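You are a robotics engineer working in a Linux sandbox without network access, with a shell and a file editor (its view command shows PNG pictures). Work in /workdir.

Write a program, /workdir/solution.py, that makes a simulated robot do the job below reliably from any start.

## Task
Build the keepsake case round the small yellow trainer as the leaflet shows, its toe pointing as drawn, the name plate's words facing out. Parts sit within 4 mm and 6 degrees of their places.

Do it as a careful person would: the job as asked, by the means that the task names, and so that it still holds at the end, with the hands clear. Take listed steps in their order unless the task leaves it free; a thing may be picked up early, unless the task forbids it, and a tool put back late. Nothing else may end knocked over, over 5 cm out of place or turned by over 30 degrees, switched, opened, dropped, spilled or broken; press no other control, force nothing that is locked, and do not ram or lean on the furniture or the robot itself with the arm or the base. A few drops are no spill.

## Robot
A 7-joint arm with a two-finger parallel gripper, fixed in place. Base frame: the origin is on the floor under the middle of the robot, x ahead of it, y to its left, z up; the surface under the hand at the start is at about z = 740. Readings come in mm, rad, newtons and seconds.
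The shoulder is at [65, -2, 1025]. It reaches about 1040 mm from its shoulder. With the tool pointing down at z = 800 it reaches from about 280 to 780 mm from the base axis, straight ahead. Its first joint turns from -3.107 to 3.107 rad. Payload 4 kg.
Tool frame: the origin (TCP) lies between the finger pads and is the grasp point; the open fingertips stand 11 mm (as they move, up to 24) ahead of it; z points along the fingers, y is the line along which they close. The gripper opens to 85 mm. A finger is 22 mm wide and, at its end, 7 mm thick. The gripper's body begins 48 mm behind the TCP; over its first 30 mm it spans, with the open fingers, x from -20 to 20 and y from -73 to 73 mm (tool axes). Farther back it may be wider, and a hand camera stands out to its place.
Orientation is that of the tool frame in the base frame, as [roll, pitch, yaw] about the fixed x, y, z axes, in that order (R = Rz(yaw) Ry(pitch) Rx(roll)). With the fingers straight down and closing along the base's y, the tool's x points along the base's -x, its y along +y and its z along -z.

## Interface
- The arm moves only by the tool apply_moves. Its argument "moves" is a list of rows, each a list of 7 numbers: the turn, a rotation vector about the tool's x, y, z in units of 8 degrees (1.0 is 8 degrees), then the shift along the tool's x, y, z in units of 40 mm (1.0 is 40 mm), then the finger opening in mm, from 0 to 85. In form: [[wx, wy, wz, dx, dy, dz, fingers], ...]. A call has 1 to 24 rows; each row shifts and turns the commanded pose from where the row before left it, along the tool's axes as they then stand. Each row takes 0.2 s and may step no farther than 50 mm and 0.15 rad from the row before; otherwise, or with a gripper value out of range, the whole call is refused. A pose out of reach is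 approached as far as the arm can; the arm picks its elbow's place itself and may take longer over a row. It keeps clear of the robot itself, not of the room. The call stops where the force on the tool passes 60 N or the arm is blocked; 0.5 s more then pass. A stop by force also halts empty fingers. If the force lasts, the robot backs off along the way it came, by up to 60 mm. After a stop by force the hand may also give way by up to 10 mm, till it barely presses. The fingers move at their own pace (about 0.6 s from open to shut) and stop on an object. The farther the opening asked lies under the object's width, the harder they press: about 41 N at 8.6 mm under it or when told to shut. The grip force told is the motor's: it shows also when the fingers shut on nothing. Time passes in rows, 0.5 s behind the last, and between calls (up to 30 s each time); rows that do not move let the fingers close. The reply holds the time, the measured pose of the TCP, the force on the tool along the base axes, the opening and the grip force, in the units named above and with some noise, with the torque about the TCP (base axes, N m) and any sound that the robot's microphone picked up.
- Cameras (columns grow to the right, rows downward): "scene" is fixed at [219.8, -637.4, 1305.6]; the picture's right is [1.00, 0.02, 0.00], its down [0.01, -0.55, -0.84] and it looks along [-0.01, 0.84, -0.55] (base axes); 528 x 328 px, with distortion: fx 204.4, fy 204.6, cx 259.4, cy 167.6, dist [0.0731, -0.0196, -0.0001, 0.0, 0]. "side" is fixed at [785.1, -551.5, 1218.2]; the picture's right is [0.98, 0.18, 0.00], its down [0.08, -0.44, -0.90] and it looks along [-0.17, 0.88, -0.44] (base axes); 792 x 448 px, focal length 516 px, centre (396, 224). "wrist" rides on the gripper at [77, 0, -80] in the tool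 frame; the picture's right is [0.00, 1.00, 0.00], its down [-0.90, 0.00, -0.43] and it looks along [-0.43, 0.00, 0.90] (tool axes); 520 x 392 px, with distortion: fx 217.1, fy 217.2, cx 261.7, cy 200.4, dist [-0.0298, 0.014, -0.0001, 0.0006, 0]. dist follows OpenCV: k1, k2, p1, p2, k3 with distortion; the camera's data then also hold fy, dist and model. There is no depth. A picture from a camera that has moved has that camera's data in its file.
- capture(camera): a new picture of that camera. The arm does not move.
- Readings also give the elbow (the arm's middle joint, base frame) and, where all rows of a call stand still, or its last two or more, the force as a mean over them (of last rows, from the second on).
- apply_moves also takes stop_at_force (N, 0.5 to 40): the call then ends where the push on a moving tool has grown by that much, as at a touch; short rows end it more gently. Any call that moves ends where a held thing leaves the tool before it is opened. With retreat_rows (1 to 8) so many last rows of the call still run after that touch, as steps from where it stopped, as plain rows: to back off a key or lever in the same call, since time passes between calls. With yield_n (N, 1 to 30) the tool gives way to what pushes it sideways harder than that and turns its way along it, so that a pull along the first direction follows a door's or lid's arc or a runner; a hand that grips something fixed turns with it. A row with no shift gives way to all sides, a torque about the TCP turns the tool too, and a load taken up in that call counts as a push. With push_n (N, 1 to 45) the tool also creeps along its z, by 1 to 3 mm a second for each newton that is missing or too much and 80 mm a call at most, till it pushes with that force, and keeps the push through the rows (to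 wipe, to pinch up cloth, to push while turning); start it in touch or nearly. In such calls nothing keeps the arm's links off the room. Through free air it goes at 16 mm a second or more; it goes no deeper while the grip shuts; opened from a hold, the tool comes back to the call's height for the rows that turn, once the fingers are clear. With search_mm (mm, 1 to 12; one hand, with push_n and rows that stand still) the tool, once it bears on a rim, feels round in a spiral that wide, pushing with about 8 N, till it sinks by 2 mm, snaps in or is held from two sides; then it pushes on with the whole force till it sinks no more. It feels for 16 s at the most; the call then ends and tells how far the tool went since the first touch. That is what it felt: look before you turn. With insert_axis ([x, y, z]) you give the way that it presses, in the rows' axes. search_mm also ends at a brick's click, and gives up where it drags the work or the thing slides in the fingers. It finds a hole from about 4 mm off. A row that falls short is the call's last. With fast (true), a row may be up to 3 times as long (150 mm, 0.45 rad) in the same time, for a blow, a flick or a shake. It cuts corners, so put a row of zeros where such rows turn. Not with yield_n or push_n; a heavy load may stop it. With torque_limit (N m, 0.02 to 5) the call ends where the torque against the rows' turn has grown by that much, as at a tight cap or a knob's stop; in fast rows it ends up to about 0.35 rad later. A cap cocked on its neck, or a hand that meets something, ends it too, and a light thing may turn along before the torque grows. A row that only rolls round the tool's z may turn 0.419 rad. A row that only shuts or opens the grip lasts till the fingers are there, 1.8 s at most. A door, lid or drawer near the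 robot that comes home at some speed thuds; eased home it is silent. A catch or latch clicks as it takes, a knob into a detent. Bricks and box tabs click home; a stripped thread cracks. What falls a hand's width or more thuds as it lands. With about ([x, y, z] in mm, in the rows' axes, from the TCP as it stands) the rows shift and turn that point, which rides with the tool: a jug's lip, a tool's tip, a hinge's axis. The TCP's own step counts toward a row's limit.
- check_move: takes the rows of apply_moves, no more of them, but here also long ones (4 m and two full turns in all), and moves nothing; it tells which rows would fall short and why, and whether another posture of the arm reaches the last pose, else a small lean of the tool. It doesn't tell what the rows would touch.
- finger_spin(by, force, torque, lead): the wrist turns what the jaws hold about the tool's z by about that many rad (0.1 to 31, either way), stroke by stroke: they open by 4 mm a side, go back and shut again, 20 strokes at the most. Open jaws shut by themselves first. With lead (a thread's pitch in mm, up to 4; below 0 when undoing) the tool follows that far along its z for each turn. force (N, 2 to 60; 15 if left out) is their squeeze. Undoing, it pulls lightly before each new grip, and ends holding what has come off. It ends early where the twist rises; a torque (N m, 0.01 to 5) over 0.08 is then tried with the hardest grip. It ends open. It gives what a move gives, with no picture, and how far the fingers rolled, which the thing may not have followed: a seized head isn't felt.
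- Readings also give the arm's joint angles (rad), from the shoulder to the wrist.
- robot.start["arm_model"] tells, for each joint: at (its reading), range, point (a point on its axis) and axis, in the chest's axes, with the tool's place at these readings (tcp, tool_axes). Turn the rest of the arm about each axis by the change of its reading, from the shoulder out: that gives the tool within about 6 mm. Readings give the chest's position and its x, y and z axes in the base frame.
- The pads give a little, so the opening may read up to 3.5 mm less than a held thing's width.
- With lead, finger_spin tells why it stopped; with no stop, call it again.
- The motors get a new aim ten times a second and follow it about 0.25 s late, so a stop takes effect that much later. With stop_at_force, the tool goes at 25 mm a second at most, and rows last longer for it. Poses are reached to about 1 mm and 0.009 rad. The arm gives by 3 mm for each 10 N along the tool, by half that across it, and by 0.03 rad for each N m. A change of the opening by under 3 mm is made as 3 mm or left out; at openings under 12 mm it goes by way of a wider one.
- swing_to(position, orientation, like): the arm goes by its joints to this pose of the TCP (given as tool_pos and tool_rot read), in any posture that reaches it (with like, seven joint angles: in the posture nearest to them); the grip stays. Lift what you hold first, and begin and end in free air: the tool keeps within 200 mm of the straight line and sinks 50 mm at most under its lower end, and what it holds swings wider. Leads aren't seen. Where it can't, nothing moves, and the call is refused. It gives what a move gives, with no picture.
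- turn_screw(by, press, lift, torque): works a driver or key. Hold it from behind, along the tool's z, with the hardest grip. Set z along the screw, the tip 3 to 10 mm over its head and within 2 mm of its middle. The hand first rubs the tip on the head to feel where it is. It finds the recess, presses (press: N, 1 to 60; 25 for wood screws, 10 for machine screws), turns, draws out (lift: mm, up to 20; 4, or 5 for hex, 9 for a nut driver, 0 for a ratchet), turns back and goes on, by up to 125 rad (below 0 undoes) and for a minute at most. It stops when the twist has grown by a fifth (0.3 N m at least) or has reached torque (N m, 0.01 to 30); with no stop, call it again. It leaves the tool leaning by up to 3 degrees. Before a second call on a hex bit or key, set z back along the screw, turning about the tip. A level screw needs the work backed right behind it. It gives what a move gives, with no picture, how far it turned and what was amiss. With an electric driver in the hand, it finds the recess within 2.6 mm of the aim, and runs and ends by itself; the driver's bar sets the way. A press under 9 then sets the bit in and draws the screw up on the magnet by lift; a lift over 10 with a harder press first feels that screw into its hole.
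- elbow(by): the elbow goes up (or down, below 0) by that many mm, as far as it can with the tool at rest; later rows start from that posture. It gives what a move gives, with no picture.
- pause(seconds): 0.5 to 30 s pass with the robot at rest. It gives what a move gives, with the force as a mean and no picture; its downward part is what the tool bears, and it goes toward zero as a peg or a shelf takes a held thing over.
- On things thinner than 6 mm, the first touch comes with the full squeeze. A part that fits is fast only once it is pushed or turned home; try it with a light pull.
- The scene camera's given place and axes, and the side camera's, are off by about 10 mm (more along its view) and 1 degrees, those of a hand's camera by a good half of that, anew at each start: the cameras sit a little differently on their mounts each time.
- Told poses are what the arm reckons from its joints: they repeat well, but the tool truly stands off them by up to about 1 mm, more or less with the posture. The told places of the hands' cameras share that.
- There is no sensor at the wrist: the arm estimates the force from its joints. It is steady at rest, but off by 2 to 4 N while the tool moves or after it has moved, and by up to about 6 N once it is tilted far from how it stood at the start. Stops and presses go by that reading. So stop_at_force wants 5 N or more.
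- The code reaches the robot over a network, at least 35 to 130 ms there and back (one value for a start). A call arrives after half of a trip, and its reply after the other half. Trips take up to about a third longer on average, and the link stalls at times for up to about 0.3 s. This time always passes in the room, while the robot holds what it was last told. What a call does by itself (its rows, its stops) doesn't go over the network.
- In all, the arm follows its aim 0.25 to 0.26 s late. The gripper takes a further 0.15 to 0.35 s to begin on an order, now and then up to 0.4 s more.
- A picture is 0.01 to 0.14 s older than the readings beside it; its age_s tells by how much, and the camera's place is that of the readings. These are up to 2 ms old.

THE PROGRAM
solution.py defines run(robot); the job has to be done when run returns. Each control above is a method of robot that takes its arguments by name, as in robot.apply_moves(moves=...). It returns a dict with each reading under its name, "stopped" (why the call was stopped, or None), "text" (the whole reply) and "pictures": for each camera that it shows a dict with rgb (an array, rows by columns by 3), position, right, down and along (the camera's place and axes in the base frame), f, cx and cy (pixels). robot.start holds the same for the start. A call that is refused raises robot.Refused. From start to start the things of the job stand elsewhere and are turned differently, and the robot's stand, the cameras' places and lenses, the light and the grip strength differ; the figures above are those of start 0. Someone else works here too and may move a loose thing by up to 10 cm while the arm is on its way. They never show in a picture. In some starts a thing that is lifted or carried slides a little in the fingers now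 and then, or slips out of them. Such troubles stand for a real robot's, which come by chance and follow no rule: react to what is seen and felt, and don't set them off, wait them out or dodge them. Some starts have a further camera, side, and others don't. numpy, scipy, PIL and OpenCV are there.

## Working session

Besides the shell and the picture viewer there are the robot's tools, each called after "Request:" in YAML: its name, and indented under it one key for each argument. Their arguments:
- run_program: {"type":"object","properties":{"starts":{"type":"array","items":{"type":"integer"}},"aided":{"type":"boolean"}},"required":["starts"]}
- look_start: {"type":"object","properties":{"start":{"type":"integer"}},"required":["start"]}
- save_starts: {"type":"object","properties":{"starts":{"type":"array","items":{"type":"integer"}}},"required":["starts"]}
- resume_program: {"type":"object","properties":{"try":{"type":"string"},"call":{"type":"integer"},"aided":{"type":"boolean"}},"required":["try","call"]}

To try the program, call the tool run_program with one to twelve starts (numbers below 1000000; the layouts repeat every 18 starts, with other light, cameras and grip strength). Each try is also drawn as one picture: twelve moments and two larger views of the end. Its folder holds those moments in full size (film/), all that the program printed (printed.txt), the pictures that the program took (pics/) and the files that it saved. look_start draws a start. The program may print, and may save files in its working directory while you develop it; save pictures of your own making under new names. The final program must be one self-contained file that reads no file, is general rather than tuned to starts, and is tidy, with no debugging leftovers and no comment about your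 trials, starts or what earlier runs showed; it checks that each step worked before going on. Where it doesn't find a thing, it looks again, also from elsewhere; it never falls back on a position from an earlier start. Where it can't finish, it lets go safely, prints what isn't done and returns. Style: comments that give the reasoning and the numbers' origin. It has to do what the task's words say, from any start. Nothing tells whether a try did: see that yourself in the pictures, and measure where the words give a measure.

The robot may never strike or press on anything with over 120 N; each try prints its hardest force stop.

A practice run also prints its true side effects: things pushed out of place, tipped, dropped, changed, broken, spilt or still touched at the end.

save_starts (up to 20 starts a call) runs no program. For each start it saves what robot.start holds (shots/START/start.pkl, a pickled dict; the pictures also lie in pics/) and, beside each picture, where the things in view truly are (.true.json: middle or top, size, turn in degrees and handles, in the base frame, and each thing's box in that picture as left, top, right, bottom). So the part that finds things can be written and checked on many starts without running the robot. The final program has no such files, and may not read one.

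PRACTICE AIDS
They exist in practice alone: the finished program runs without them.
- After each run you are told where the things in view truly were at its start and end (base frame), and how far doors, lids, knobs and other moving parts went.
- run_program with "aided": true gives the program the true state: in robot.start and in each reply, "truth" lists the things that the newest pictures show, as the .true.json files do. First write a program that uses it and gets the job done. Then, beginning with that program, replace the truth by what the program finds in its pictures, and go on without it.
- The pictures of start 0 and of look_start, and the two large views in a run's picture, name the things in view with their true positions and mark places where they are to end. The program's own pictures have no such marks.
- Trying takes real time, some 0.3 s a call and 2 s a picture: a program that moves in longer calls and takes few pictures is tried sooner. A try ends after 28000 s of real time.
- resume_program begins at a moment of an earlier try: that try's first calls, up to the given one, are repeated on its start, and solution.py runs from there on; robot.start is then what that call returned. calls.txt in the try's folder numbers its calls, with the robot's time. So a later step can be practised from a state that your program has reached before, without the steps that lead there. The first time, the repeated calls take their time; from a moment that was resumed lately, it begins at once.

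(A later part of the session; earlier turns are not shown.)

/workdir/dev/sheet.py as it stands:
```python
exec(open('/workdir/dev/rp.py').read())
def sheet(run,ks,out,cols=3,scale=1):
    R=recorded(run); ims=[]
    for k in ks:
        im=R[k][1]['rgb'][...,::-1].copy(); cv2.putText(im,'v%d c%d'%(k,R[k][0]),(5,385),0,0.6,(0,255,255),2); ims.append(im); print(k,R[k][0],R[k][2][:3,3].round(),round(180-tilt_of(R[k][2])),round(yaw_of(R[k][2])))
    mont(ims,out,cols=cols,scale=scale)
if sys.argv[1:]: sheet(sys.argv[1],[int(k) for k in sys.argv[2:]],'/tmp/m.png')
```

View /tmp/m.png

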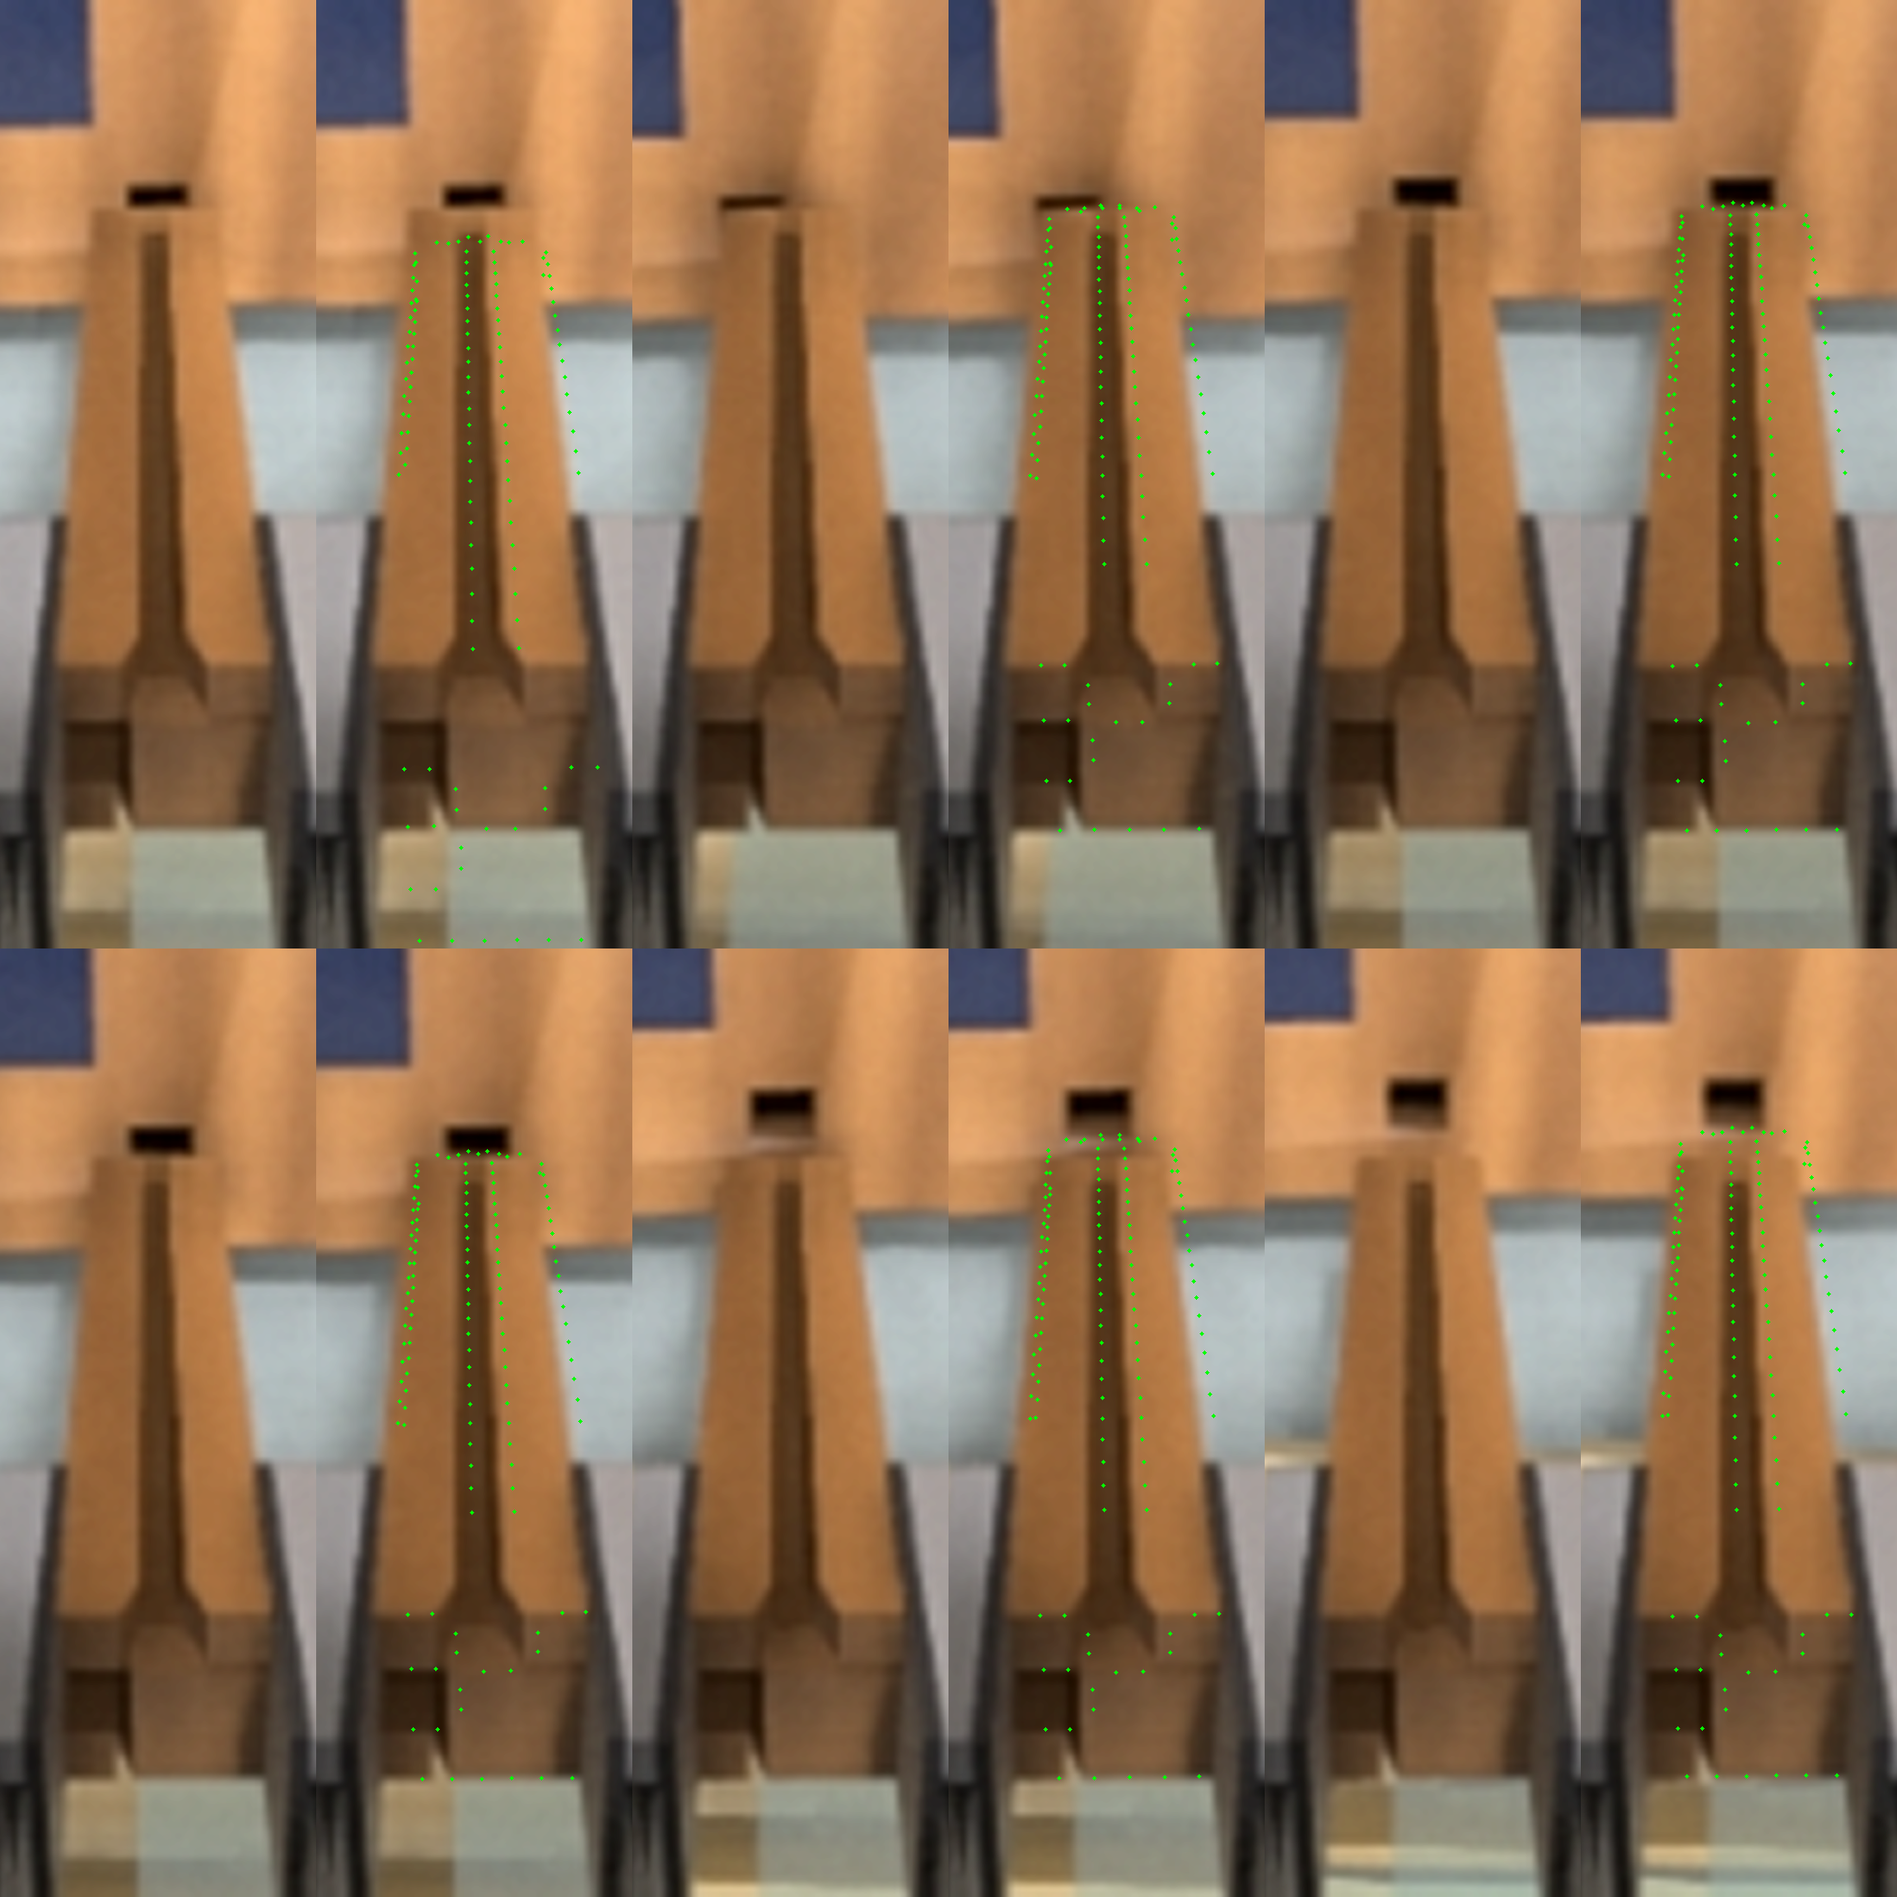

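View /workdir/runs/046_start132/film.png

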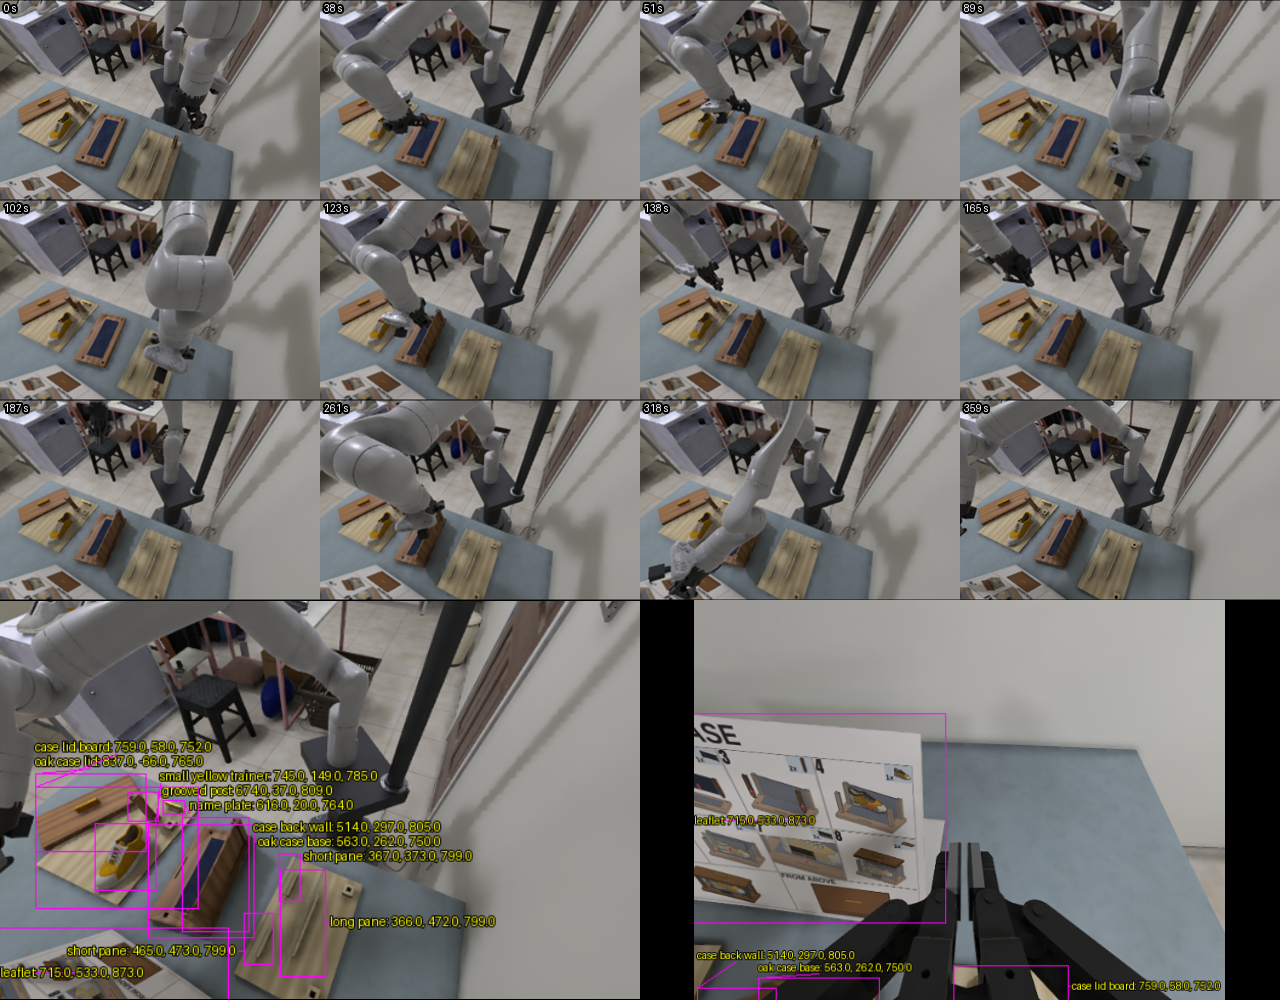

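```bash
cd /workdir && sed -n 50,100p runs/046_start132/calls.txt | tr '\n' ';'; python3 dev/sheet.py 046_start132 12 13 14 15 16 17 | tail; cp /tmp/m.png /tmp/m132.png; cat src/b_arm.py
```

```text
50 128.5 s swing_to;51 129.6 s pause;52 129.7 s capture;53 138.2 s swing_to;54 139.3 s pause;55 139.4 s capture;56 140.7 s apply_moves;57 146.2 s swing_to;58 147.7 s apply_moves;59 148.8 s pause;60 148.9 s capture;61 151.6 s apply_moves;62 152.8 s apply_moves;63 153.9 s pause;64 155.9 s apply_moves;65 158.6 s apply_moves;66 161.6 s swing_to;67 162.5 s apply_moves;68 164.6 s swing_to;69 165.7 s pause;70 165.8 s capture;71 170.5 s swing_to;72 171.3 s apply_moves;73 172.4 s pause;74 172.6 s capture;75 173.4 s apply_moves;76 174.6 s swing_to;77 186.8 s swing_to;78 187.9 s swing_to;79 188.7 s apply_moves;80 189.8 s pause;81 189.9 s capture;82 190.8 s apply_moves;83 195.3 s swing_to;84 196.4 s pause;85 196.5 s capture;86 208.1 s swing_to;87 209.2 s pause;88 209.3 s capture;89 215.1 s swing_to;90 216.2 s pause;91 216.3 s capture;92 217.6 s swing_to;93 231.2 s swing_to;94 232.4 s swing_to;95 233.5 s pause;96 233.6 s capture;97 234.8 s swing_to;98 240.4 s swing_to;99 241.7 s swing_to;100 242.8 s pause;12 70 [598.  40. 926.] 0 45
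13 76 [631.  80. 903.] 0 -46
14 88 [ 590.  110. 1025.] 5 -33
15 92 [ 396.  237. 1025.] 40 -33
16 101 [ 467.  -86. 1025.] 40 57
17 105 [ 595.  109. 1025.] 5 57

# --------------------------------------------------------------------------- the arm

class Arm:
    """Moves the tool, and keeps the commanded pose (`aim`) that rows are relative to."""

    # The wrist joint lies 309.5 mm behind the TCP. The arm holds it 265 (folded) to 735 mm
    # (stretched) from the shoulder. The last joint ends at 3.05 rad; beyond 2.45 the arm starts
    # to swing its elbow.
    WRIST, FOLD, STRETCH, ROLL = 309.5, 272.0, 728.0, 2.45
    UPPER_ARM, FOREARM = 420.8, 314.3
    # The robot's mast, from the shoulder, as the fixed cameras show it. Swings that bring the
    # arm's axis within some 125 mm of it are refused.
    MAST, OFF_THE_MAST = np.array([-128.0, 182.0]), 128.0

    def __init__(self, robot):
        self.robot = robot
        self.reading = robot.start
        self.aim = self.pose
        self.opening = 85.0
        model = robot.start['arm_model']
        chest = np.array(robot.start['chest axes']).T
        self.rest = np.array(model['at'])
        self.points = np.array(model['point']) @ chest.T + robot.start['chest position']
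        self.axes = np.array(model['axis']) @ chest.T
        self.axes /= np.linalg.norm(self.axes, axis=1)[:, None]
        self.rest_pose = self.pose
        self.rest_pose[:3, 3] = chest @ model['tcp'] + robot.start['chest position']
        self.shoulder = np.r_[self.points[0, :2], self.points[1, 2]]
        self.fence = np.zeros(3), np.inf   # a direction, and how far the wrist may go along it

    @property
    def pose(self):
        pose = shift(*self.reading['tool_pos'])
        pose[:3, :3] = Rotation.from_euler('xyz', self.reading['tool_rot']).as_matrix()
        return pose

    @property
    def gap(self):
        return self.reading['finger_gap']

    @property
    def force(self):
        return np.array(self.reading['wrist_force'])

    # ---- reach

    def bearing(self, point):
        return np.degrees(np.arctan2(point[1] - self.shoulder[1], point[0] - self.shoulder[0]))

    def wrist(self, poses):
        """From the shoulder to the wrist joint, for one pose or an array of them."""
        return poses[..., :3, 3] - self.WRIST * poses[..., :3, 2] - self.shoulder

    def spare_reach(self, poses):
        """How far the wrist could still go towards the shoulder or away from it."""
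        distance = np.linalg.norm(self.wrist(poses), axis=-1)
        return np.minimum(self.STRETCH - distance, distance - self.FOLD)

    def triangle(self, poses):
        """With the elbow upright: the level direction to the wrist, how far out that is, and the forearm's slope."""
        wrist = self.wrist(poses)
        distance, out = np.linalg.norm(wrist, axis=-1), np.linalg.norm(wrist[..., :2], axis=-1)
        cosine = (distance ** 2 + self.FOREARM ** 2 - self.UPPER_ARM ** 2) / (2 * distance * self.FOREARM)
        slope = np.arctan2(wrist[..., 2], out) - np.arccos(np.clip(cosine, -1, 1))
        return wrist[..., :2] / out[..., None], out, slope

    def barred(self, poses):
        """Whether the wrist is past the fence, or the arm too near the mast."""
        (way, out, slope), (outward, limit) = self.triangle(poses), self.fence
        nearest = np.clip(way @ self.MAST, np.minimum(out - self.FOREARM * np.cos(slope), 0), out)
        return ((np.linalg.norm(nearest[..., None] * way - self.MAST, axis=-1) < self.OFF_THE_MAST)
                | (way[..., 0] < -0.2) | (self.wrist(poses) @ outward > limit))

    def roll(self, poses):
        """About where the last joint stands (degrees) with the elbow upright."""
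        wrist = self.wrist(poses)
        return wrap(np.degrees(np.arctan2(poses[..., 0, 1], -poses[..., 1, 1])
                               - np.arctan2(wrist[..., 1], wrist[..., 0])))

    def bend(self, poses):
        """The angle between the forearm and the tool with the elbow upright; the joint ends at 117."""
        way, _, slope = self.triangle(poses)
        outward = (way * poses[..., :2, 2]).sum(-1)
        return np.degrees(np.arccos(np.clip(np.cos(slope) * outward + np.sin(slope) * poses[..., 2, 2], -1, 1)))

    def leeway(self, pose):
        """What is left of the reach (mm) or of the wrist's bend (degrees); near full stretch, the two are alike."""
        return min(self.spare_reach(pose), 117 - self.bend(pose))

    def strain(self, poses, rise):
        """A cost for working at poses and up to `rise` above them; infinite beyond the limits."""
        lifted, clear = shift(z=rise) @ poses, shift(z=rise + 100) @ poses
        clear[..., :2, 3] -= 30 * self.triangle(poses)[0]   # higher up, the hand is free to draw in
        spare = np.minimum(self.spare_reach(poses), self.spare_reach(lifted))
        roll = np.abs(self.roll(poses))
        cost = np.maximum(0, 30 - spare) / 8 + np.maximum(0, roll - 125) / 12 + roll / 300
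        # Swinging the elbow relieves the last joint, but not when the arm is nearly straight.
        beyond = self.barred(poses) | (spare < 0) | (roll > 168) | (roll > 155) & (spare < 40)
        return np.where(beyond | (np.maximum(self.bend(lifted), self.bend(clear)) > 112), np.inf, cost)

    def forward(self, joints):
        """The tool's pose at these joint angles, and its Jacobian (in m and rad)."""
        moved, points, axes = np.eye(4), [], []
        for point, axis, angle in zip(self.points, self.axes, joints - self.rest):
            points.append(carry(moved, point))
            axes.append(moved[:3, :3] @ axis)
            moved = moved @ shift(*point) @ turn(*np.degrees(axis * angle)) @ shift(*-point)
        pose = moved @ self.rest_pose
        return pose, np.hstack([np.cross(axes, pose[:3, 3] - np.array(points)) / 1000, axes]).T

    def solve(self, pose, joints):
        """Joint angles for a pose, near the given ones and with the elbow swung as far; and if they reach it."""
        joints, free = np.array(joints), [0, 1, 3, 4, 5, 6]
        for _ in range(40):
            now, jacobian = self.forward(joints)
            miss = np.r_[(pose[:3, 3] - now[:3, 3]) / 1000, cv2.Rodrigues(pose[:3, :3] @ now[:3, :3].T)[0].ravel()]
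            if np.abs(miss).max() < 1e-3:
                break
            jacobian = jacobian[:, free]
            change = jacobian.T @ np.linalg.solve(jacobian @ jacobian.T + 1e-4 * np.eye(6), miss)
            joints[free] += change * min(1.0, 0.3 / np.abs(change).max())
            joints[3] = max(joints[3], 0.1)
            # A wrist that is twisted far round does better bent the other way.
            if abs(joints[4]) > 1.2 and abs(joints[4]) + abs(joints[6]) > 3.6:
                joints[4:] = joints[4:] * (1, -1, 1) - np.pi * np.sign(joints[4:]) * (1, 0, 1)
        return joints, np.abs(miss).max() < 5e-3

    def posture(self, pose):
        """Joint angles for a pose, the elbow swung aside only as far as the last joint needs."""
        roll, best = np.radians(self.roll(pose)), None
        joints = [np.radians(self.bearing(self.wrist(pose) + self.shoulder)), 0.7, 0, 1.3, 0, 1.15, roll]
        for swivel in (0.0, 0.3, 0.6, 0.9):
            joints, reached = self.solve(pose, [*joints[:2], -swivel * np.sign(roll), *joints[3:]])
            if best is None or reached and abs(joints[6]) < abs(best[6]):
                best = joints
            if abs(best[6]) < self.ROLL:
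                break
        return best

    # ---- moves

    def swing(self, pose, joints, halvings=3):
        """Go by the joints. A swing that bulges too far is refused: it is made in halves, a short one straight."""
        try:
            self.reading = self.robot.swing_to(
                position=pose[:3, 3].tolist(), like=joints.tolist(),
                orientation=Rotation.from_matrix(pose[:3, :3]).as_euler('xyz').tolist())
        except self.robot.Refused as why:
            note('refused', halvings, joints, self.reading['joint angles'], why)
            if not halvings:
                return str(why) if self.barred(pose) else self.line(pose, speed=60)
            halfway = (joints + self.reading['joint angles']) / 2
            return (self.swing(self.forward(halfway)[0], halfway, halvings - 1)
                    or self.swing(pose, joints, halvings - 1))
        self.aim = self.pose if self.reading['stopped'] else pose
        return self.reading['stopped']

    def line(self, *poses, speed=100.0, **options):
        """Go straight from pose to pose at `speed` mm/s; returns why it was stopped, if it was."""
        rows, aims = [], [self.aim]
        for pose in poses:
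            whole = six_of(inv(aims[-1]) @ pose)
            # A row lasts 0.2 s. Turns count as if at an arm of 170 mm, which is 3 mm a degree.
            length = max(np.linalg.norm(whole[:3]), 3 * np.linalg.norm(whole[3:]))
            count, start = max(1, int(np.ceil(length / (0.2 * speed)))), aims[-1]
            for k in range(1, count + 1):
                aims.append(start @ step(whole * k / count))
                row = six_of(inv(aims[-2]) @ aims[-1])
                rows.append([*(row[3:] / 8).tolist(), *(row[:3] / 40).tolist(), self.opening])
        for first in range(0, len(rows), 24):
            self.reading = self.robot.apply_moves(moves=rows[first:first + 24], **options)
            if self.reading['stopped']:
                # After a stop the robot aims at the point of the way that the tool has come to.
                way = [start @ step(share * six_of(inv(start) @ end))
                       for start, end in zip(aims, aims[1:]) for share in np.arange(0, 1, 0.05)]
                self.aim = min(way, key=lambda aim, at=self.pose: np.linalg.norm(aim[:3, 3] - at[:3, 3]))
                return self.reading['stopped']
        self.aim = aims[-1]
        return None

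    def fingers(self, opening):
        self.opening = float(opening)
        self.reading = self.robot.apply_moves(moves=[[0, 0, 0, 0, 0, 0, self.opening]])

    def rest_a_moment(self):
        self.reading = self.robot.pause(seconds=0.5)
```

```bash
cd /workdir && cat dev/allplan.py; cat dev/ed.py; cat dev/mk.sh; cat dev/final.sh; ls dev; grep -l "slipped" runs/*/printed.txt | wc -l; for f in runs/0[23]*/printed.txt runs/04*/printed.txt; do if grep -q "slipped out" $f; then echo "$f: $(grep -h -E 'slipped out|Stopped|is built' $f | cut -c1-70 | tr '\n' '|')"; fi; done
```

```text
exec(open('/workdir/dev/resc.py').read())
def setup(k):
    T=truth(k); j=Job(Fake(k)); j.base.put(T['base']); j.rack.put(T['rack']); j.board.put(T['board'])
    if os.path.exists(f'/workdir/runs/013_start{k}/views.pkl'):
        run=f'013_start{k}'; j.leaflet.put(views(run)[find(run,'located','back wall')[0]].d['things']['leaflet'])
    elif 'leaflet' in T:
        L=T['leaflet']; L=L if abs(wrap(yaw_of(L)+45))<90 else L@turn(z=180); j.leaflet.put(L@shift(y=-96))
    for p in j.parts:
        if p.holder: p.put(p.holder.pose@p.home,p.holder)
    j.parts[3].put(T['shoe']); j.parts[8].put(T['lid']); j.mind_the_room(); return j
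for k in map(int,sys.argv[1:] or range(18)):
    j=setup(k); out=[]
    for p in j.parts:
        if p is j.parts[1]:
            g=j.handy_case()
            if g is not None:
                m=six_of(inv(j.base.pose)@g); out.append('SLIDE %.0f/%.0f'%(np.hypot(*m[:2]),m[5])); j.base.put(j.base.pose@step(m*0.92))
        if not j.plan(p): out.append('NONE'); p.put(j.base.pose@p.places[0],j.base); continue
        bad=''; load=hand(p.grip.width)+p.shape.solids.at(inv(p.grip.pose))
        for end in (p.pose,j.base.pose@p.place):
            for q in j.column(end@p.grip.pose,load,j.safe+10):
                r=ik(j,q)
                if 'BAD' in r: bad=r
        out.append('%.1f%s'%(OUT[-1][2],bad)); p.put(j.base.pose@p.place,j.base)
    print(k,*out,flush=True)
def sub(f,a,b):
    f='/workdir/src/'+f+'.py'*(not f.endswith('.py')) if not f.startswith('/') else f
    s=open(f).read(); assert s.count(a)==1,(f,a,s.count(a)); open(f,'w').write(s.replace(a,b))
#!/bin/bash
cd /workdir; cat src/[a-z]_*.py dev/tail.py > solution.py; python3 -m py_compile solution.py && wc -l solution.py
#!/bin/bash
cd /workdir; cat src/[a-z]_*.py | grep -vE '^\s*note\(' > solution.py; python3 -m py_compile solution.py && wc -l solution.py; grep -n 'note(' solution.py; awk 'length>120{print FILENAME": "FNR": "length}' solution.py
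038_start129.pkl
F018.pkl
F020.pkl
F024.pkl
Ms.pkl
Ms2.pkl
P018.pkl
P020.pkl
P024.pkl
allplan.py
cal0.py
cal1.py
check.py
d.py
drop.py
ed.py
exp_129.py
exp_build.py
exp_drop.py
exp_lean.py
exp_mech.py
exp_pane.py
exp_raise.py
exp_rec.py
exp_res.py
exp_slide.py
exp_step.py
exp_tq.py
felt.py
final.sh
final_028.py
final_035.py
final_038.py
final_046.py
inhand.pkl
inhand.py
lg.sh
load5.py
lost.py
m1.pkl
mk.sh
mkr.sh
mkx.sh
mont.py
motion.py
off.py
plan.py
r.py
reg.py
resc.py
rp.py
sheet.py
shoe3d.py
shoeC.pkl
sk.py
slides.py
t.py
tail.py
top.py
vis0.py
vw.py
why.py
79
runs/020_start6/printed.txt: Trouble with the left post: the left post slipped out of the fingers.|
runs/021_start1/printed.txt: Trouble with the back wall: the back wall slipped out of the fingers.|Trouble with the left post: the left post slipped out of the fingers.|Trouble with the right post: the right post slipped out of the fingers|
runs/021_start10/printed.txt: Trouble with the back wall: the back wall slipped out of the fingers.|Trouble with the left post: the left post slipped out of the fingers.|Trouble with the left post: the left post slipped out of the fingers.|Trouble with the right post: the right post slipped out of the fingers|
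runs/021_start13/printed.txt: Trouble with the back wall: the back wall slipped out of the fingers.|Trouble with the back wall: the back wall slipped out of the fingers.|
runs/021_start5/printed.txt: Trouble with the back wall: the back wall slipped out of the fingers.|Trouble with the left post: the left post slipped out of the fingers.|Trouble with the right post: the right post slipped out of the fingers|
runs/022_start48/printed.txt: Trouble with the back wall: the back wall slipped out of the fingers.|The case is built.|
runs/023_start58/printed.txt: Trouble with the lid: the lid slipped out of the fingers.|The case is built.|
runs/023_start60/printed.txt: Trouble with the left pane: the left pane slipped out of the fingers.|Stopped: no grip on the left pane is both within reach and clear. Not |
runs/023_start62/printed.txt: Trouble with the long pane: the long pane slipped out of the fingers.|Trouble with the name plate: the name plate slipped out of the fingers|The case is built.|
runs/024_start75/printed.txt: Trouble with the left post: the left post slipped out of the fingers.|Trouble with the name plate: the name plate slipped out of the fingers|The case is built.|
runs/024_start76/printed.txt: Trouble with the long pane: the long pane slipped out of the fingers.|Stopped: the long pane is not to be found. Not in place: long pane, na|
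runs/025_start1/printed.txt: Trouble with the left pane: the left pane slipped out of the fingers.|
runs/025_start10/printed.txt: Trouble with the left pane: the left pane slipped out of the fingers.|Trouble with the right pane: the right pane slipped out of the fingers|Trouble with the long pane: the long pane slipped out of the fingers.|
runs/025_start12/printed.txt: Trouble with the left pane: the left pane slipped out of the fingers.|Trouble with the right pane: the right pane slipped out of the fingers|Trouble with the long pane: the long pane slipped out of the fingers.|
runs/025_start13/printed.txt: Trouble with the left pane: the left pane slipped out of the fingers.|Trouble with the right pane: the right pane slipped out of the fingers|Trouble with the long pane: the long pane slipped out of the fingers.|
runs/025_start20/printed.txt: Trouble with the left pane: the left pane slipped out of the fingers.|Trouble with the right pane: the right pane slipped out of the fingers|Trouble with the long pane: the long pane slipped out of the fingers.|
runs/025_start25/printed.txt: Trouble with the left pane: the left pane slipped out of the fingers.|Trouble with the right pane: the right pane slipped out of the fingers|Trouble with the long pane: the long pane slipped out of the fingers.|
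runs/025_start5/printed.txt: Trouble with the left pane: the left pane slipped out of the fingers.|Trouble with the right pane: the right pane slipped out of the fingers|Trouble with the long pane: the long pane slipped out of the fingers.|
runs/025_start9/printed.txt: Trouble with the left pane: the left pane slipped out of the fingers.|Trouble with the right pane: the right pane slipped out of the fingers|Trouble with the long pane: the long pane slipped out of the fingers.|
runs/027_start1/printed.txt: Trouble with the back wall: the back wall slipped out of the fingers.|
runs/027_start11/printed.txt: Trouble with the back wall: the back wall slipped out of the fingers.|
runs/027_start13/printed.txt: Trouble with the back wall: the back wall slipped out of the fingers.|Trouble with the back wall: the back wall slipped out of the fingers.|Trouble with the back wall: the back wall slipped out of the fingers.|
runs/027_start22/printed.txt: Trouble with the back wall: the back wall slipped out of the fingers.|
runs/027_start26/printed.txt: Trouble with the back wall: the back wall slipped out of the fingers.|Trouble with the left post: the left post slipped out of the fingers.|Trouble with the right post: the right post slipped out of the fingers|
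runs/027_start3/printed.txt: Trouble with the back wall: the back wall slipped out of the fingers.|Trouble with the left post: the left post slipped out of the fingers.|Trouble with the right post: the right post slipped out of the fingers|
runs/027_start5/printed.txt: Trouble with the back wall: the back wall slipped out of the fingers.|
runs/027_start9/printed.txt: Trouble with the back wall: the back wall slipped out of the fingers.|Trouble with the left post: the left post slipped out of the fingers.|Trouble with the right post: the right post slipped out of the fingers|
runs/028_start83/printed.txt: Trouble with the right post: the right post slipped out of the fingers|The case is built.|
runs/028_start91/printed.txt: Trouble with the name plate: the name plate slipped out of the fingers|Stopped: the name plate could not be put in. Not in place: name plate,|
runs/034_start102/printed.txt: Trouble with the left post: the left post slipped out of the fingers.|The case is built.|
runs/034_start105/printed.txt: Trouble with the left post: the left post slipped out of the fingers.|Trouble with the lid: the lid slipped out of the fingers.|Stopped: the lid could not be put in. Not in place: lid.|
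runs/034_start106/printed.txt: Trouble with the left post: the left post slipped out of the fingers.|Trouble with the long pane: the long pane slipped out of the fingers.|The case is built.|
runs/034_start109/printed.txt: Trouble with the back wall: the back wall slipped out of the fingers.|The case is built.|
runs/034_start111/printed.txt: Trouble with the back wall: the back wall slipped out of the fingers.|Trouble with the left post: the left post slipped out of the fingers.|Stopped: no grip on the left post is both within reach and clear. Not |
runs/038_start125/printed.txt: Trouble with the long pane: the long pane slipped out of the fingers.|Trouble with the long pane: the long pane slipped out of the fingers.|Trouble with the long pane: the long pane slipped out of the fingers.|Stopped: no grip on the long pane is both within reach and clear. Not |
runs/038_start127/printed.txt: Trouble with the trainer: the trainer slipped out of the fingers.|Stopped: the trainer is not to be found. Not in place: trainer, left p|
runs/038_start129/printed.txt: Trouble with the right pane: the right pane slipped out of the fingers|Stopped: the right pane is not to be found. Not in place: right pane, |
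runs/038_start131/printed.txt: Trouble with the right post: the right post slipped out of the fingers|The case is built.|
runs/039_start1/printed.txt: Trouble with the trainer: the trainer slipped out of the fingers.|
runs/039_start10/printed.txt: Trouble with the trainer: the trainer slipped out of the fingers.|
runs/039_start11/printed.txt: Trouble with the trainer: the trainer slipped out of the fingers.|
runs/039_start12/printed.txt: Trouble with the trainer: the trainer slipped out of the fingers.|
runs/039_start13/printed.txt: Trouble with the trainer: the trainer slipped out of the fingers.|
runs/039_start5/printed.txt: Trouble with the trainer: the trainer slipped out of the fingers.|
runs/039_start6/printed.txt: Trouble with the trainer: the trainer slipped out of the fingers.|
runs/039_start9/printed.txt: Trouble with the trainer: the trainer slipped out of the fingers.|
runs/043_start6/printed.txt: Trouble with the right pane: the right pane slipped out of the fingers|
runs/046_start132/printed.txt: Trouble with the left post: the left post slipped out of the fingers.|Stopped: the left post is not to be found. Not in place: left post, ri|
runs/046_start139/printed.txt: Trouble with the left post: the left post slipped out of the fingers.|Trouble with the left post: the left post slipped out of the fingers.|The case is built.|
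```

```bash
cd /workdir && cat src/a_geom.py | sed -n 1,175p; sed -n 345,394p src/f_things.py
```

```text
"""Build the keepsake case round the trainer, in the leaflet's order.

Units are mm and degrees; a pose is a 4x4 matrix in the robot's base frame.
"""
import copy
import functools
import itertools

import cv2
import numpy as np
from scipy.ndimage import maximum_filter, minimum_filter
from scipy.spatial.transform import Rotation


class Stuck(Exception):
    """The job can't go on; the text says what was seen or felt."""


class Trouble(Stuck):
    """A step didn't work, but is worth another try."""


# --------------------------------------------------------------------------- poses

def shift(x=0.0, y=0.0, z=0.0):
    pose = np.eye(4)
    pose[:3, 3] = x, y, z
    return pose


def turn(x=0.0, y=0.0, z=0.0):
    """The turn by a rotation vector in degrees."""
    pose = np.eye(4)
    pose[:3, :3] = cv2.Rodrigues(np.radians([x, y, z]))[0]
    return pose


def step(six):
    """A shift (mm) followed by a turn (degrees)."""
    return shift(*six[:3]) @ turn(*six[3:])


def six_of(pose):
    """The inverse of step()."""
    return np.r_[pose[:3, 3], Rotation.from_matrix(pose[:3, :3]).as_rotvec(degrees=True)]


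def inv(pose):
    return np.linalg.inv(pose)


def carry(pose, points):
    return np.asarray(points, float) @ pose[:3, :3].T + pose[:3, 3]


def spread_over(poses, points):
    """The points carried by each of many poses."""
    return points @ poses[:, :3, :3].transpose(0, 2, 1) + poses[:, None, :3, 3]


def alike(poses, pose):
    """Which of many poses are within some 40 mm and 30 degrees of one."""
    return (np.abs(poses - pose)[:, :3] < (0.5, 0.5, 0.5, 40)).all((1, 2))


def yaw_of(pose):
    return np.degrees(np.arctan2(pose[1, 0], pose[0, 0]))


def tilt_of(pose):
    return np.degrees(np.arccos(np.clip(pose[2, 2], -1, 1)))


def wrap(angle):
    return (angle + 180.0) % 360.0 - 180.0


def pointing_down(heading, lean=0.0):
    """The tool with its camera's side (x) towards `heading`.

    A lean above 0 tips the fingers away from that side and lowers the camera.
    """
    return turn(z=heading) @ turn(x=180) @ turn(y=-lean)


# --------------------------------------------------------------------------- boxes

class Boxes:
    """Solids as boxes: middles (n, 3), axes (n, 3, 3, in columns) and half sizes (n, 3)."""

    def __init__(self, middle=(), axes=(), half=()):
        self.middle = np.reshape(middle, (-1, 3))
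        self.axes = np.reshape(axes, (-1, 3, 3))
        self.half = np.reshape(half, (-1, 3))

    @staticmethod
    def of(*spans):
        """Boxes from (x0, x1, y0, y1, z0, z1)."""
        ends = np.array(spans, float).reshape(-1, 3, 2)
        return Boxes(ends.mean(2), [np.eye(3)] * len(ends), np.ptp(ends, axis=2) / 2)

    def at(self, pose):
        return Boxes(carry(pose, self.middle), pose[:3, :3] @ self.axes, self.half)

    def __add__(self, other):
        return Boxes(np.r_[self.middle, other.middle], np.r_[self.axes, other.axes],
                     np.r_[self.half, other.half])

    @property
    def heights(self):
        """The lowest and the highest z."""
        reach = (np.abs(self.axes[:, 2]) * self.half).sum(1)
        return (self.middle[:, 2] - reach).min(), (self.middle[:, 2] + reach).max()

    def gap(self, other, far=60.0):
        """The least gap to other boxes, up to `far`, by separating axes (never too wide)."""
        apart = other.middle[None] - self.middle[:, None]
        sizes = np.linalg.norm(self.half, axis=1)[:, None] + np.linalg.norm(other.half, axis=1)
        i, j = np.nonzero(np.linalg.norm(apart, axis=2) < sizes + far)
        if not len(i):
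            return far
        a, b = self.axes[i].transpose(0, 2, 1), other.axes[j].transpose(0, 2, 1)
        ways = np.concatenate([a, b, np.cross(a[:, :, None], b[:, None]).reshape(-1, 9, 3)], 1)
        length = np.linalg.norm(ways, axis=2)
        gaps = (np.abs(np.einsum('nwk,nk->nw', ways, apart[i, j]))
                - np.einsum('nwa,na->nw', np.abs(ways @ self.axes[i]), self.half[i])
                - np.einsum('nwa,na->nw', np.abs(ways @ other.axes[j]), other.half[j]))
        gaps = np.where(length > 1e-3, gaps / np.maximum(length, 1e-3), -np.inf)
        return min(far, gaps.max(1).min())

    def contain(self, points):
        return (np.abs((points - self.middle[:, None]) @ self.axes) < self.half[:, None]).all(2).any(0)

    def depth(self, eye, rays, slack=0.0):
        """After how many of their lengths the rays from `eye` meet a box that is shrunk by `slack`."""
        start = np.einsum('bk,bka->ba', eye - self.middle, self.axes)[:, None]
        way = rays @ self.axes
        way = np.where(np.abs(way) < 1e-9, 1e-9, way)
        half = np.maximum(self.half - slack, 0.2)[:, None]
        one, two = (-half - start) / way, (half - start) / way
        enter, leave = np.minimum(one, two).max(2), np.maximum(one, two).min(2)
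        return np.where((enter < leave) & (leave > 0), enter, np.inf).min(0, initial=np.inf)

    def hide(self, eye, points, slack=0.7):
        """Which points lie behind a box, seen from `eye`."""
        return self.depth(eye, points - eye, slack) < 1


def fingertip(opening):
    """How far the tips stand ahead of the TCP: 24 mm shut and 11 mm open, along an arc."""
    return 24.0 - 13.0 * (opening / 85.0) ** 2


def fingers(opening):
    """The fingers, their links and the palm in the tool frame, measured in pictures of them."""
    tip, pad = fingertip(opening), opening / 2
    wide = max(62.0, pad + 31)
    spans = [(-20, 20, -wide, wide, -100, -48)]
    for side in (-1, 1):
        spans += [(-11, 11, side * pad, side * (pad + 7.5), tip - 20, tip),
                  (-11, 11, side * pad, side * (pad + 14), tip - 38, tip - 20),
                  (-20, 20, side * (pad + 3), side * (pad + 31), -62, tip - 38)]
    return Boxes.of(*spans)


def hand(opening):
    """The fingers with what is behind them: the wrist, its plug and the camera."""
    return fingers(opening) + Boxes.of((-42, 42, -42, 42, -350, -95), (-53, -28, -18, 18, -120, -80),
                                       (35, 98, -24, 24, -160, -80))

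def face_holds(xs, zs):
    return [((x, 0, z), heading, 3, 0, 99) for x in xs for z in zs for heading in (0, 180)]


# The fingertips stop 2 mm short of what a post lies on, and just short of the wall's board. For
# the thin plate they go down till they touch.
POST_HOLDS = [((0, 0, z), heading, 18, 0, beyond)
              for z in (-22, -50, -80) for heading in (0, 90, 180, 270) for beyond in (99, 7, 3, 0)]
WALL_HOLDS = ([((x, 0, z), heading, 4, 0, 99) for x in (-50, 0, 50) for z in (-22, -82) for heading in (0, 180)]
              + [((x, 0, z), heading, 18, 0, -2.5 if heading % 180 else 99)
                 for x in (-113, 113) for z in (-22, -55) for heading in (0, 90, 180, 270)])
# On its side, the trainer is taken between the sole and the collar or the forefoot's top.
TRAINER_HOLDS = [((x, 0, top / 2), heading, top, 90, beyond)
                 for x, top, beyond in ((-46, 60, -3), (42, 38, 4)) for heading in (90, 270)]
PLATE_HOLDS = (face_holds((-24, 0, 24), (-3, -15, -27))
               + [((0, 0, z), heading, 60, 0, beyond)
                  for z in (-10, -15, -20) for heading in (90, 270) for beyond in (99, 2.3)]
               + [((x, 0, -15), heading, 30, 90, 1.8) for x in (-15, 0, 15) for heading in (90, 270)])


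def kit():
    """The leaflet, the base and the trays; and the parts in the leaflet's order."""
    base, leaflet = Thing('base', BASE, FLOOR), Thing('leaflet', LEAFLET, TABLE)
    # What stands on a tray at the start tells which way round it is.
    rack = Thing('rack', RACK, TRAY, [('oak felt', [(x, 70, 70) for x in range(-113, 114, 28)])])
    board = Thing('board', BOARD, TRAY, [('oak', [(x, -75, z) for x in (-105, -45) for z in (50, 90)])])

    def either_way(pose):
        return [pose, pose @ turn(z=180)]

    def pane(name, shape, place, home):
        holds = face_holds(np.linspace(-1, 1, 5) * (shape.solids.half[0, 0] - 12), (-12, -50, -88))
        return Part(name, shape, either_way(place), POST_HEIGHT, edge_grips(3, (0, -15, 15)), holds, rack, home, 18)

    def post(name, place, x):
        return Part(name, POST, [place], PEG, POST_GRIPS, POST_HOLDS, board, shift(x, -75, 118), 16)

    parts = [
        Part('back wall', WALL, [shift(0, 50, POST_HEIGHT)], PEG, edge_grips(4, (0, -15, 15)),
             WALL_HOLDS, rack, shift(0, 70, 118), 16),
        post('left post', shift(-113, -50, POST_HEIGHT), -105),
        post('right post', shift(113, -50, POST_HEIGHT) @ turn(z=90), -45),
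        Part('trainer', TRAINER, [shift(0.7, 0.7, 1)], FREE, TRAINER_GRIPS, TRAINER_HOLDS, level=TRAY),
        pane('left pane', SHORT_PANE, shift(-113, 0, 100) @ turn(z=90), shift(-70, -70, 100)),
        pane('right pane', SHORT_PANE, shift(113, 0, 100) @ turn(z=90), shift(70, -70, 100)),
        pane('long pane', LONG_PANE, shift(0, -50, 100), shift(0, 0, 100)),
        Part('name plate', PLATE, [shift(0, -76.25, 22)], 8, PLATE_GRIPS,
             PLATE_HOLDS, board, shift(-75, -128, 30), 9),
        Part('lid', LID, either_way(shift(z=128)), 5, LID_GRIPS, level=TRAY + 36)]
    return [leaflet, base, board, rack], parts
```

```bash
cd /workdir && cat src/c_see.py; cat dev/resc.py | head -60; cat dev/top.py | head -40
```

```text
# --------------------------------------------------------------------------- pictures

class View:
    """A picture of the wrist camera, with the hand as it stood."""

    def __init__(self, picture, tool, opening):
        self.rgb = picture['rgb']
        self.image = self.rgb.astype(np.float32)
        self.tool, self.opening = tool, opening
        self.focal = np.array([picture['f'], picture.get('fy', picture['f'])])
        self.centre = np.array([picture['cx'], picture['cy']])
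        self.dist = picture.get('dist', [0.0] * 5)
        self.in_front = fingers(opening).at(tool)

    def behind(self, solids):
        """The same view, knowing of more that is in the way."""
        view = copy.copy(self)
        view.in_front = self.in_front + solids
        return view

    def keen(self):
        """The same view with the redness as a fourth colour, which is what a pane changes most."""
        view = copy.copy(self)
        view.image = np.dstack([0.7 * self.image, 400 * chroma(self)[..., 0]])
        return view

    def pixels(self, points, mount):
        """Where points (..., 3) show; `mount` is the camera's pose in the tool frame."""
        local = carry(inv(self.tool @ mount), points)
        depth = np.maximum(local[..., 2], 1.0)
        x, y = np.clip(local[..., 0] / depth, -2, 2), np.clip(local[..., 1] / depth, -2, 2)
        k1, k2, p1, p2, k3 = self.dist
        r = x * x + y * y
        gain = 1 + r * (k1 + r * (k2 + r * k3))
        bent = [x * gain + 2 * p1 * x * y + p2 * (r + 2 * x * x),
                y * gain + p1 * (r + 2 * y * y) + 2 * p2 * x * y]
        return np.stack(bent, -1) * self.focal + self.centre

    def rays(self, mount):
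        """The line of sight of every pixel, as a unit vector."""
        pixels = np.indices(self.rgb.shape[1::-1], float).T.reshape(-1, 1, 2)
        flat = cv2.undistortPoints((pixels - self.centre) / self.focal, np.eye(3), np.array(self.dist))
        rays = np.c_[flat[:, 0], np.ones(len(flat))] @ (self.tool @ mount)[:3, :3].T
        return (rays / np.linalg.norm(rays, axis=1)[:, None]).reshape(self.rgb.shape)

    def eye(self, mount):
        return (self.tool @ mount)[:3, 3]

    def shows(self, points, mount):
        """Which points (n, 3) are in the picture and not behind the fingers."""
        pixels = self.pixels(points, mount)
        inside = ((pixels > 3) & (pixels < np.array(self.rgb.shape[1::-1]) - 4)).all(1)
        inside[inside] = ~self.in_front.hide(self.eye(mount), points[inside], slack=-1.5)
        return inside


def told_mount(picture, tool):
    """The wrist camera's pose in the tool frame as told, which is off by up to some 12 mm."""
    camera = shift(*picture['position'])
    axes = np.column_stack([picture['right'], picture['down'], picture['along']])
    camera[:3, :3] = Rotation.from_matrix(axes).as_matrix()
    return inv(tool) @ camera


def sample(image, pixels):
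    """The image's values at pixels (rows, columns, 2), between the pixel centres too."""
    return cv2.remap(image, pixels.astype(np.float32), None, cv2.INTER_CUBIC,
                     borderMode=cv2.BORDER_REPLICATE)

exec(open('/workdir/dev/vw.py').read())
OUT=[]
def note(*a): OUT.append(a)
class Fake:
    def __init__(s,k): s.start=pickle.load(open(f'/workdir/shots/{k%18}/start.pkl','rb'))
def scene(k,T,name,pose):
    j=Job(Fake(k))
    for t in j.things:
        if t.name in T: t.put(T[t.name])
    for p in j.parts:
        if p.name==name: break
        p.put(j.base.pose@p.places[0],j.base)
    for p in j.parts[j.parts.index(p)+1:]:
        if p.holder: p.put(p.holder.pose@p.home,p.holder)
    part=next(p for p in j.parts if p.name==name); part.put(pose); part.astray=True
    part.put(Ground(j.solids([part]),pose[:3,3]).snapped(part.shape,pose))
    return j,part
def fallen(pat='.'):
    for n in sorted(f[-7:-4] for f in glob.glob('/workdir/dev/F0*.pkl')):
        F=pickle.load(open('/workdir/dev/F%s.pkl'%n,'rb')); P=pickle.load(open('/workdir/dev/P%s.pkl'%n,'rb'))
        for (r,name),p in F.items():
            if re.search(pat,r+' '+name) and name!='trainer': yield r,name,*scene(int(r[9:]),P[r,name][2],name,p)
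LIM=np.array([3.054,2.199,3.054,2.53,3.054,2.042,3.054])
def ik(j,pose):
    q=j.arm.posture(pose); e=np.abs(six_of(inv(pose)@j.arm.forward(q)[0])).max()
    return '%s%s'%(np.round(q[[3,4,5,6]],1),' BAD %.0f'%e if e>3 or (np.abs(q)>LIM).any() else '')
exec(open('/workdir/dev/resc.py').read())
def topview(j,part,label):
    c=(part.pose@part.shape.middle)[:3,3]; im=np.full((400,400,3),235,np.uint8); k=0.8
    def px(p): return np.c_[200-(p[:,1]-c[1])*k,200-(p[:,0]-c[0])*k].round().astype(np.int32)
    B=[]
    for t in j.things:
        if t.local is None: continue
        S=t.shape.solids.at(t.pose)
        for m,a,h in zip(S.middle,S.axes,S.half):
            P=np.array(list(itertools.product((-1,1),repeat=3)))*h@a.T+m
            B.append((t is part,P[:,2].max(),P))
    for own,z,P in sorted(B,key=lambda b:b[:2]):
        H=cv2.convexHull(px(P))
        if own:
            cv2.polylines(im,[H],True,(0,0,255),1)
            for p,q in zip(P[[0,1,4,5]],px(P[[0,1,4,5]])): cv2.putText(im,'%d'%(p[2]-TABLE),tuple(q.tolist()),0,.45,(0,0,200),1)
        else:
            g=int(np.clip(220-(z-TABLE)*1.3,40,220)); cv2.fillConvexPoly(im,H,(g,g,g)); cv2.polylines(im,[H],True,(90,90,90),1)
    cv2.putText(im,label,(4,14),0,.45,(200,0,0),1); cv2.rectangle(im,(0,0),(399,399),(0,0,0),1); return im
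if __name__=='__main__':
  ims=[]
  for r,name,j,part in fallen('pane'):
    try: j.plan_rest(part); ok='OK'
    except Stuck: ok='none'
    ims.append(topview(j,part,r[2:]+' '+name+' '+ok))
  mont(ims,'/tmp/m.png',cols=5,scale=1)
```

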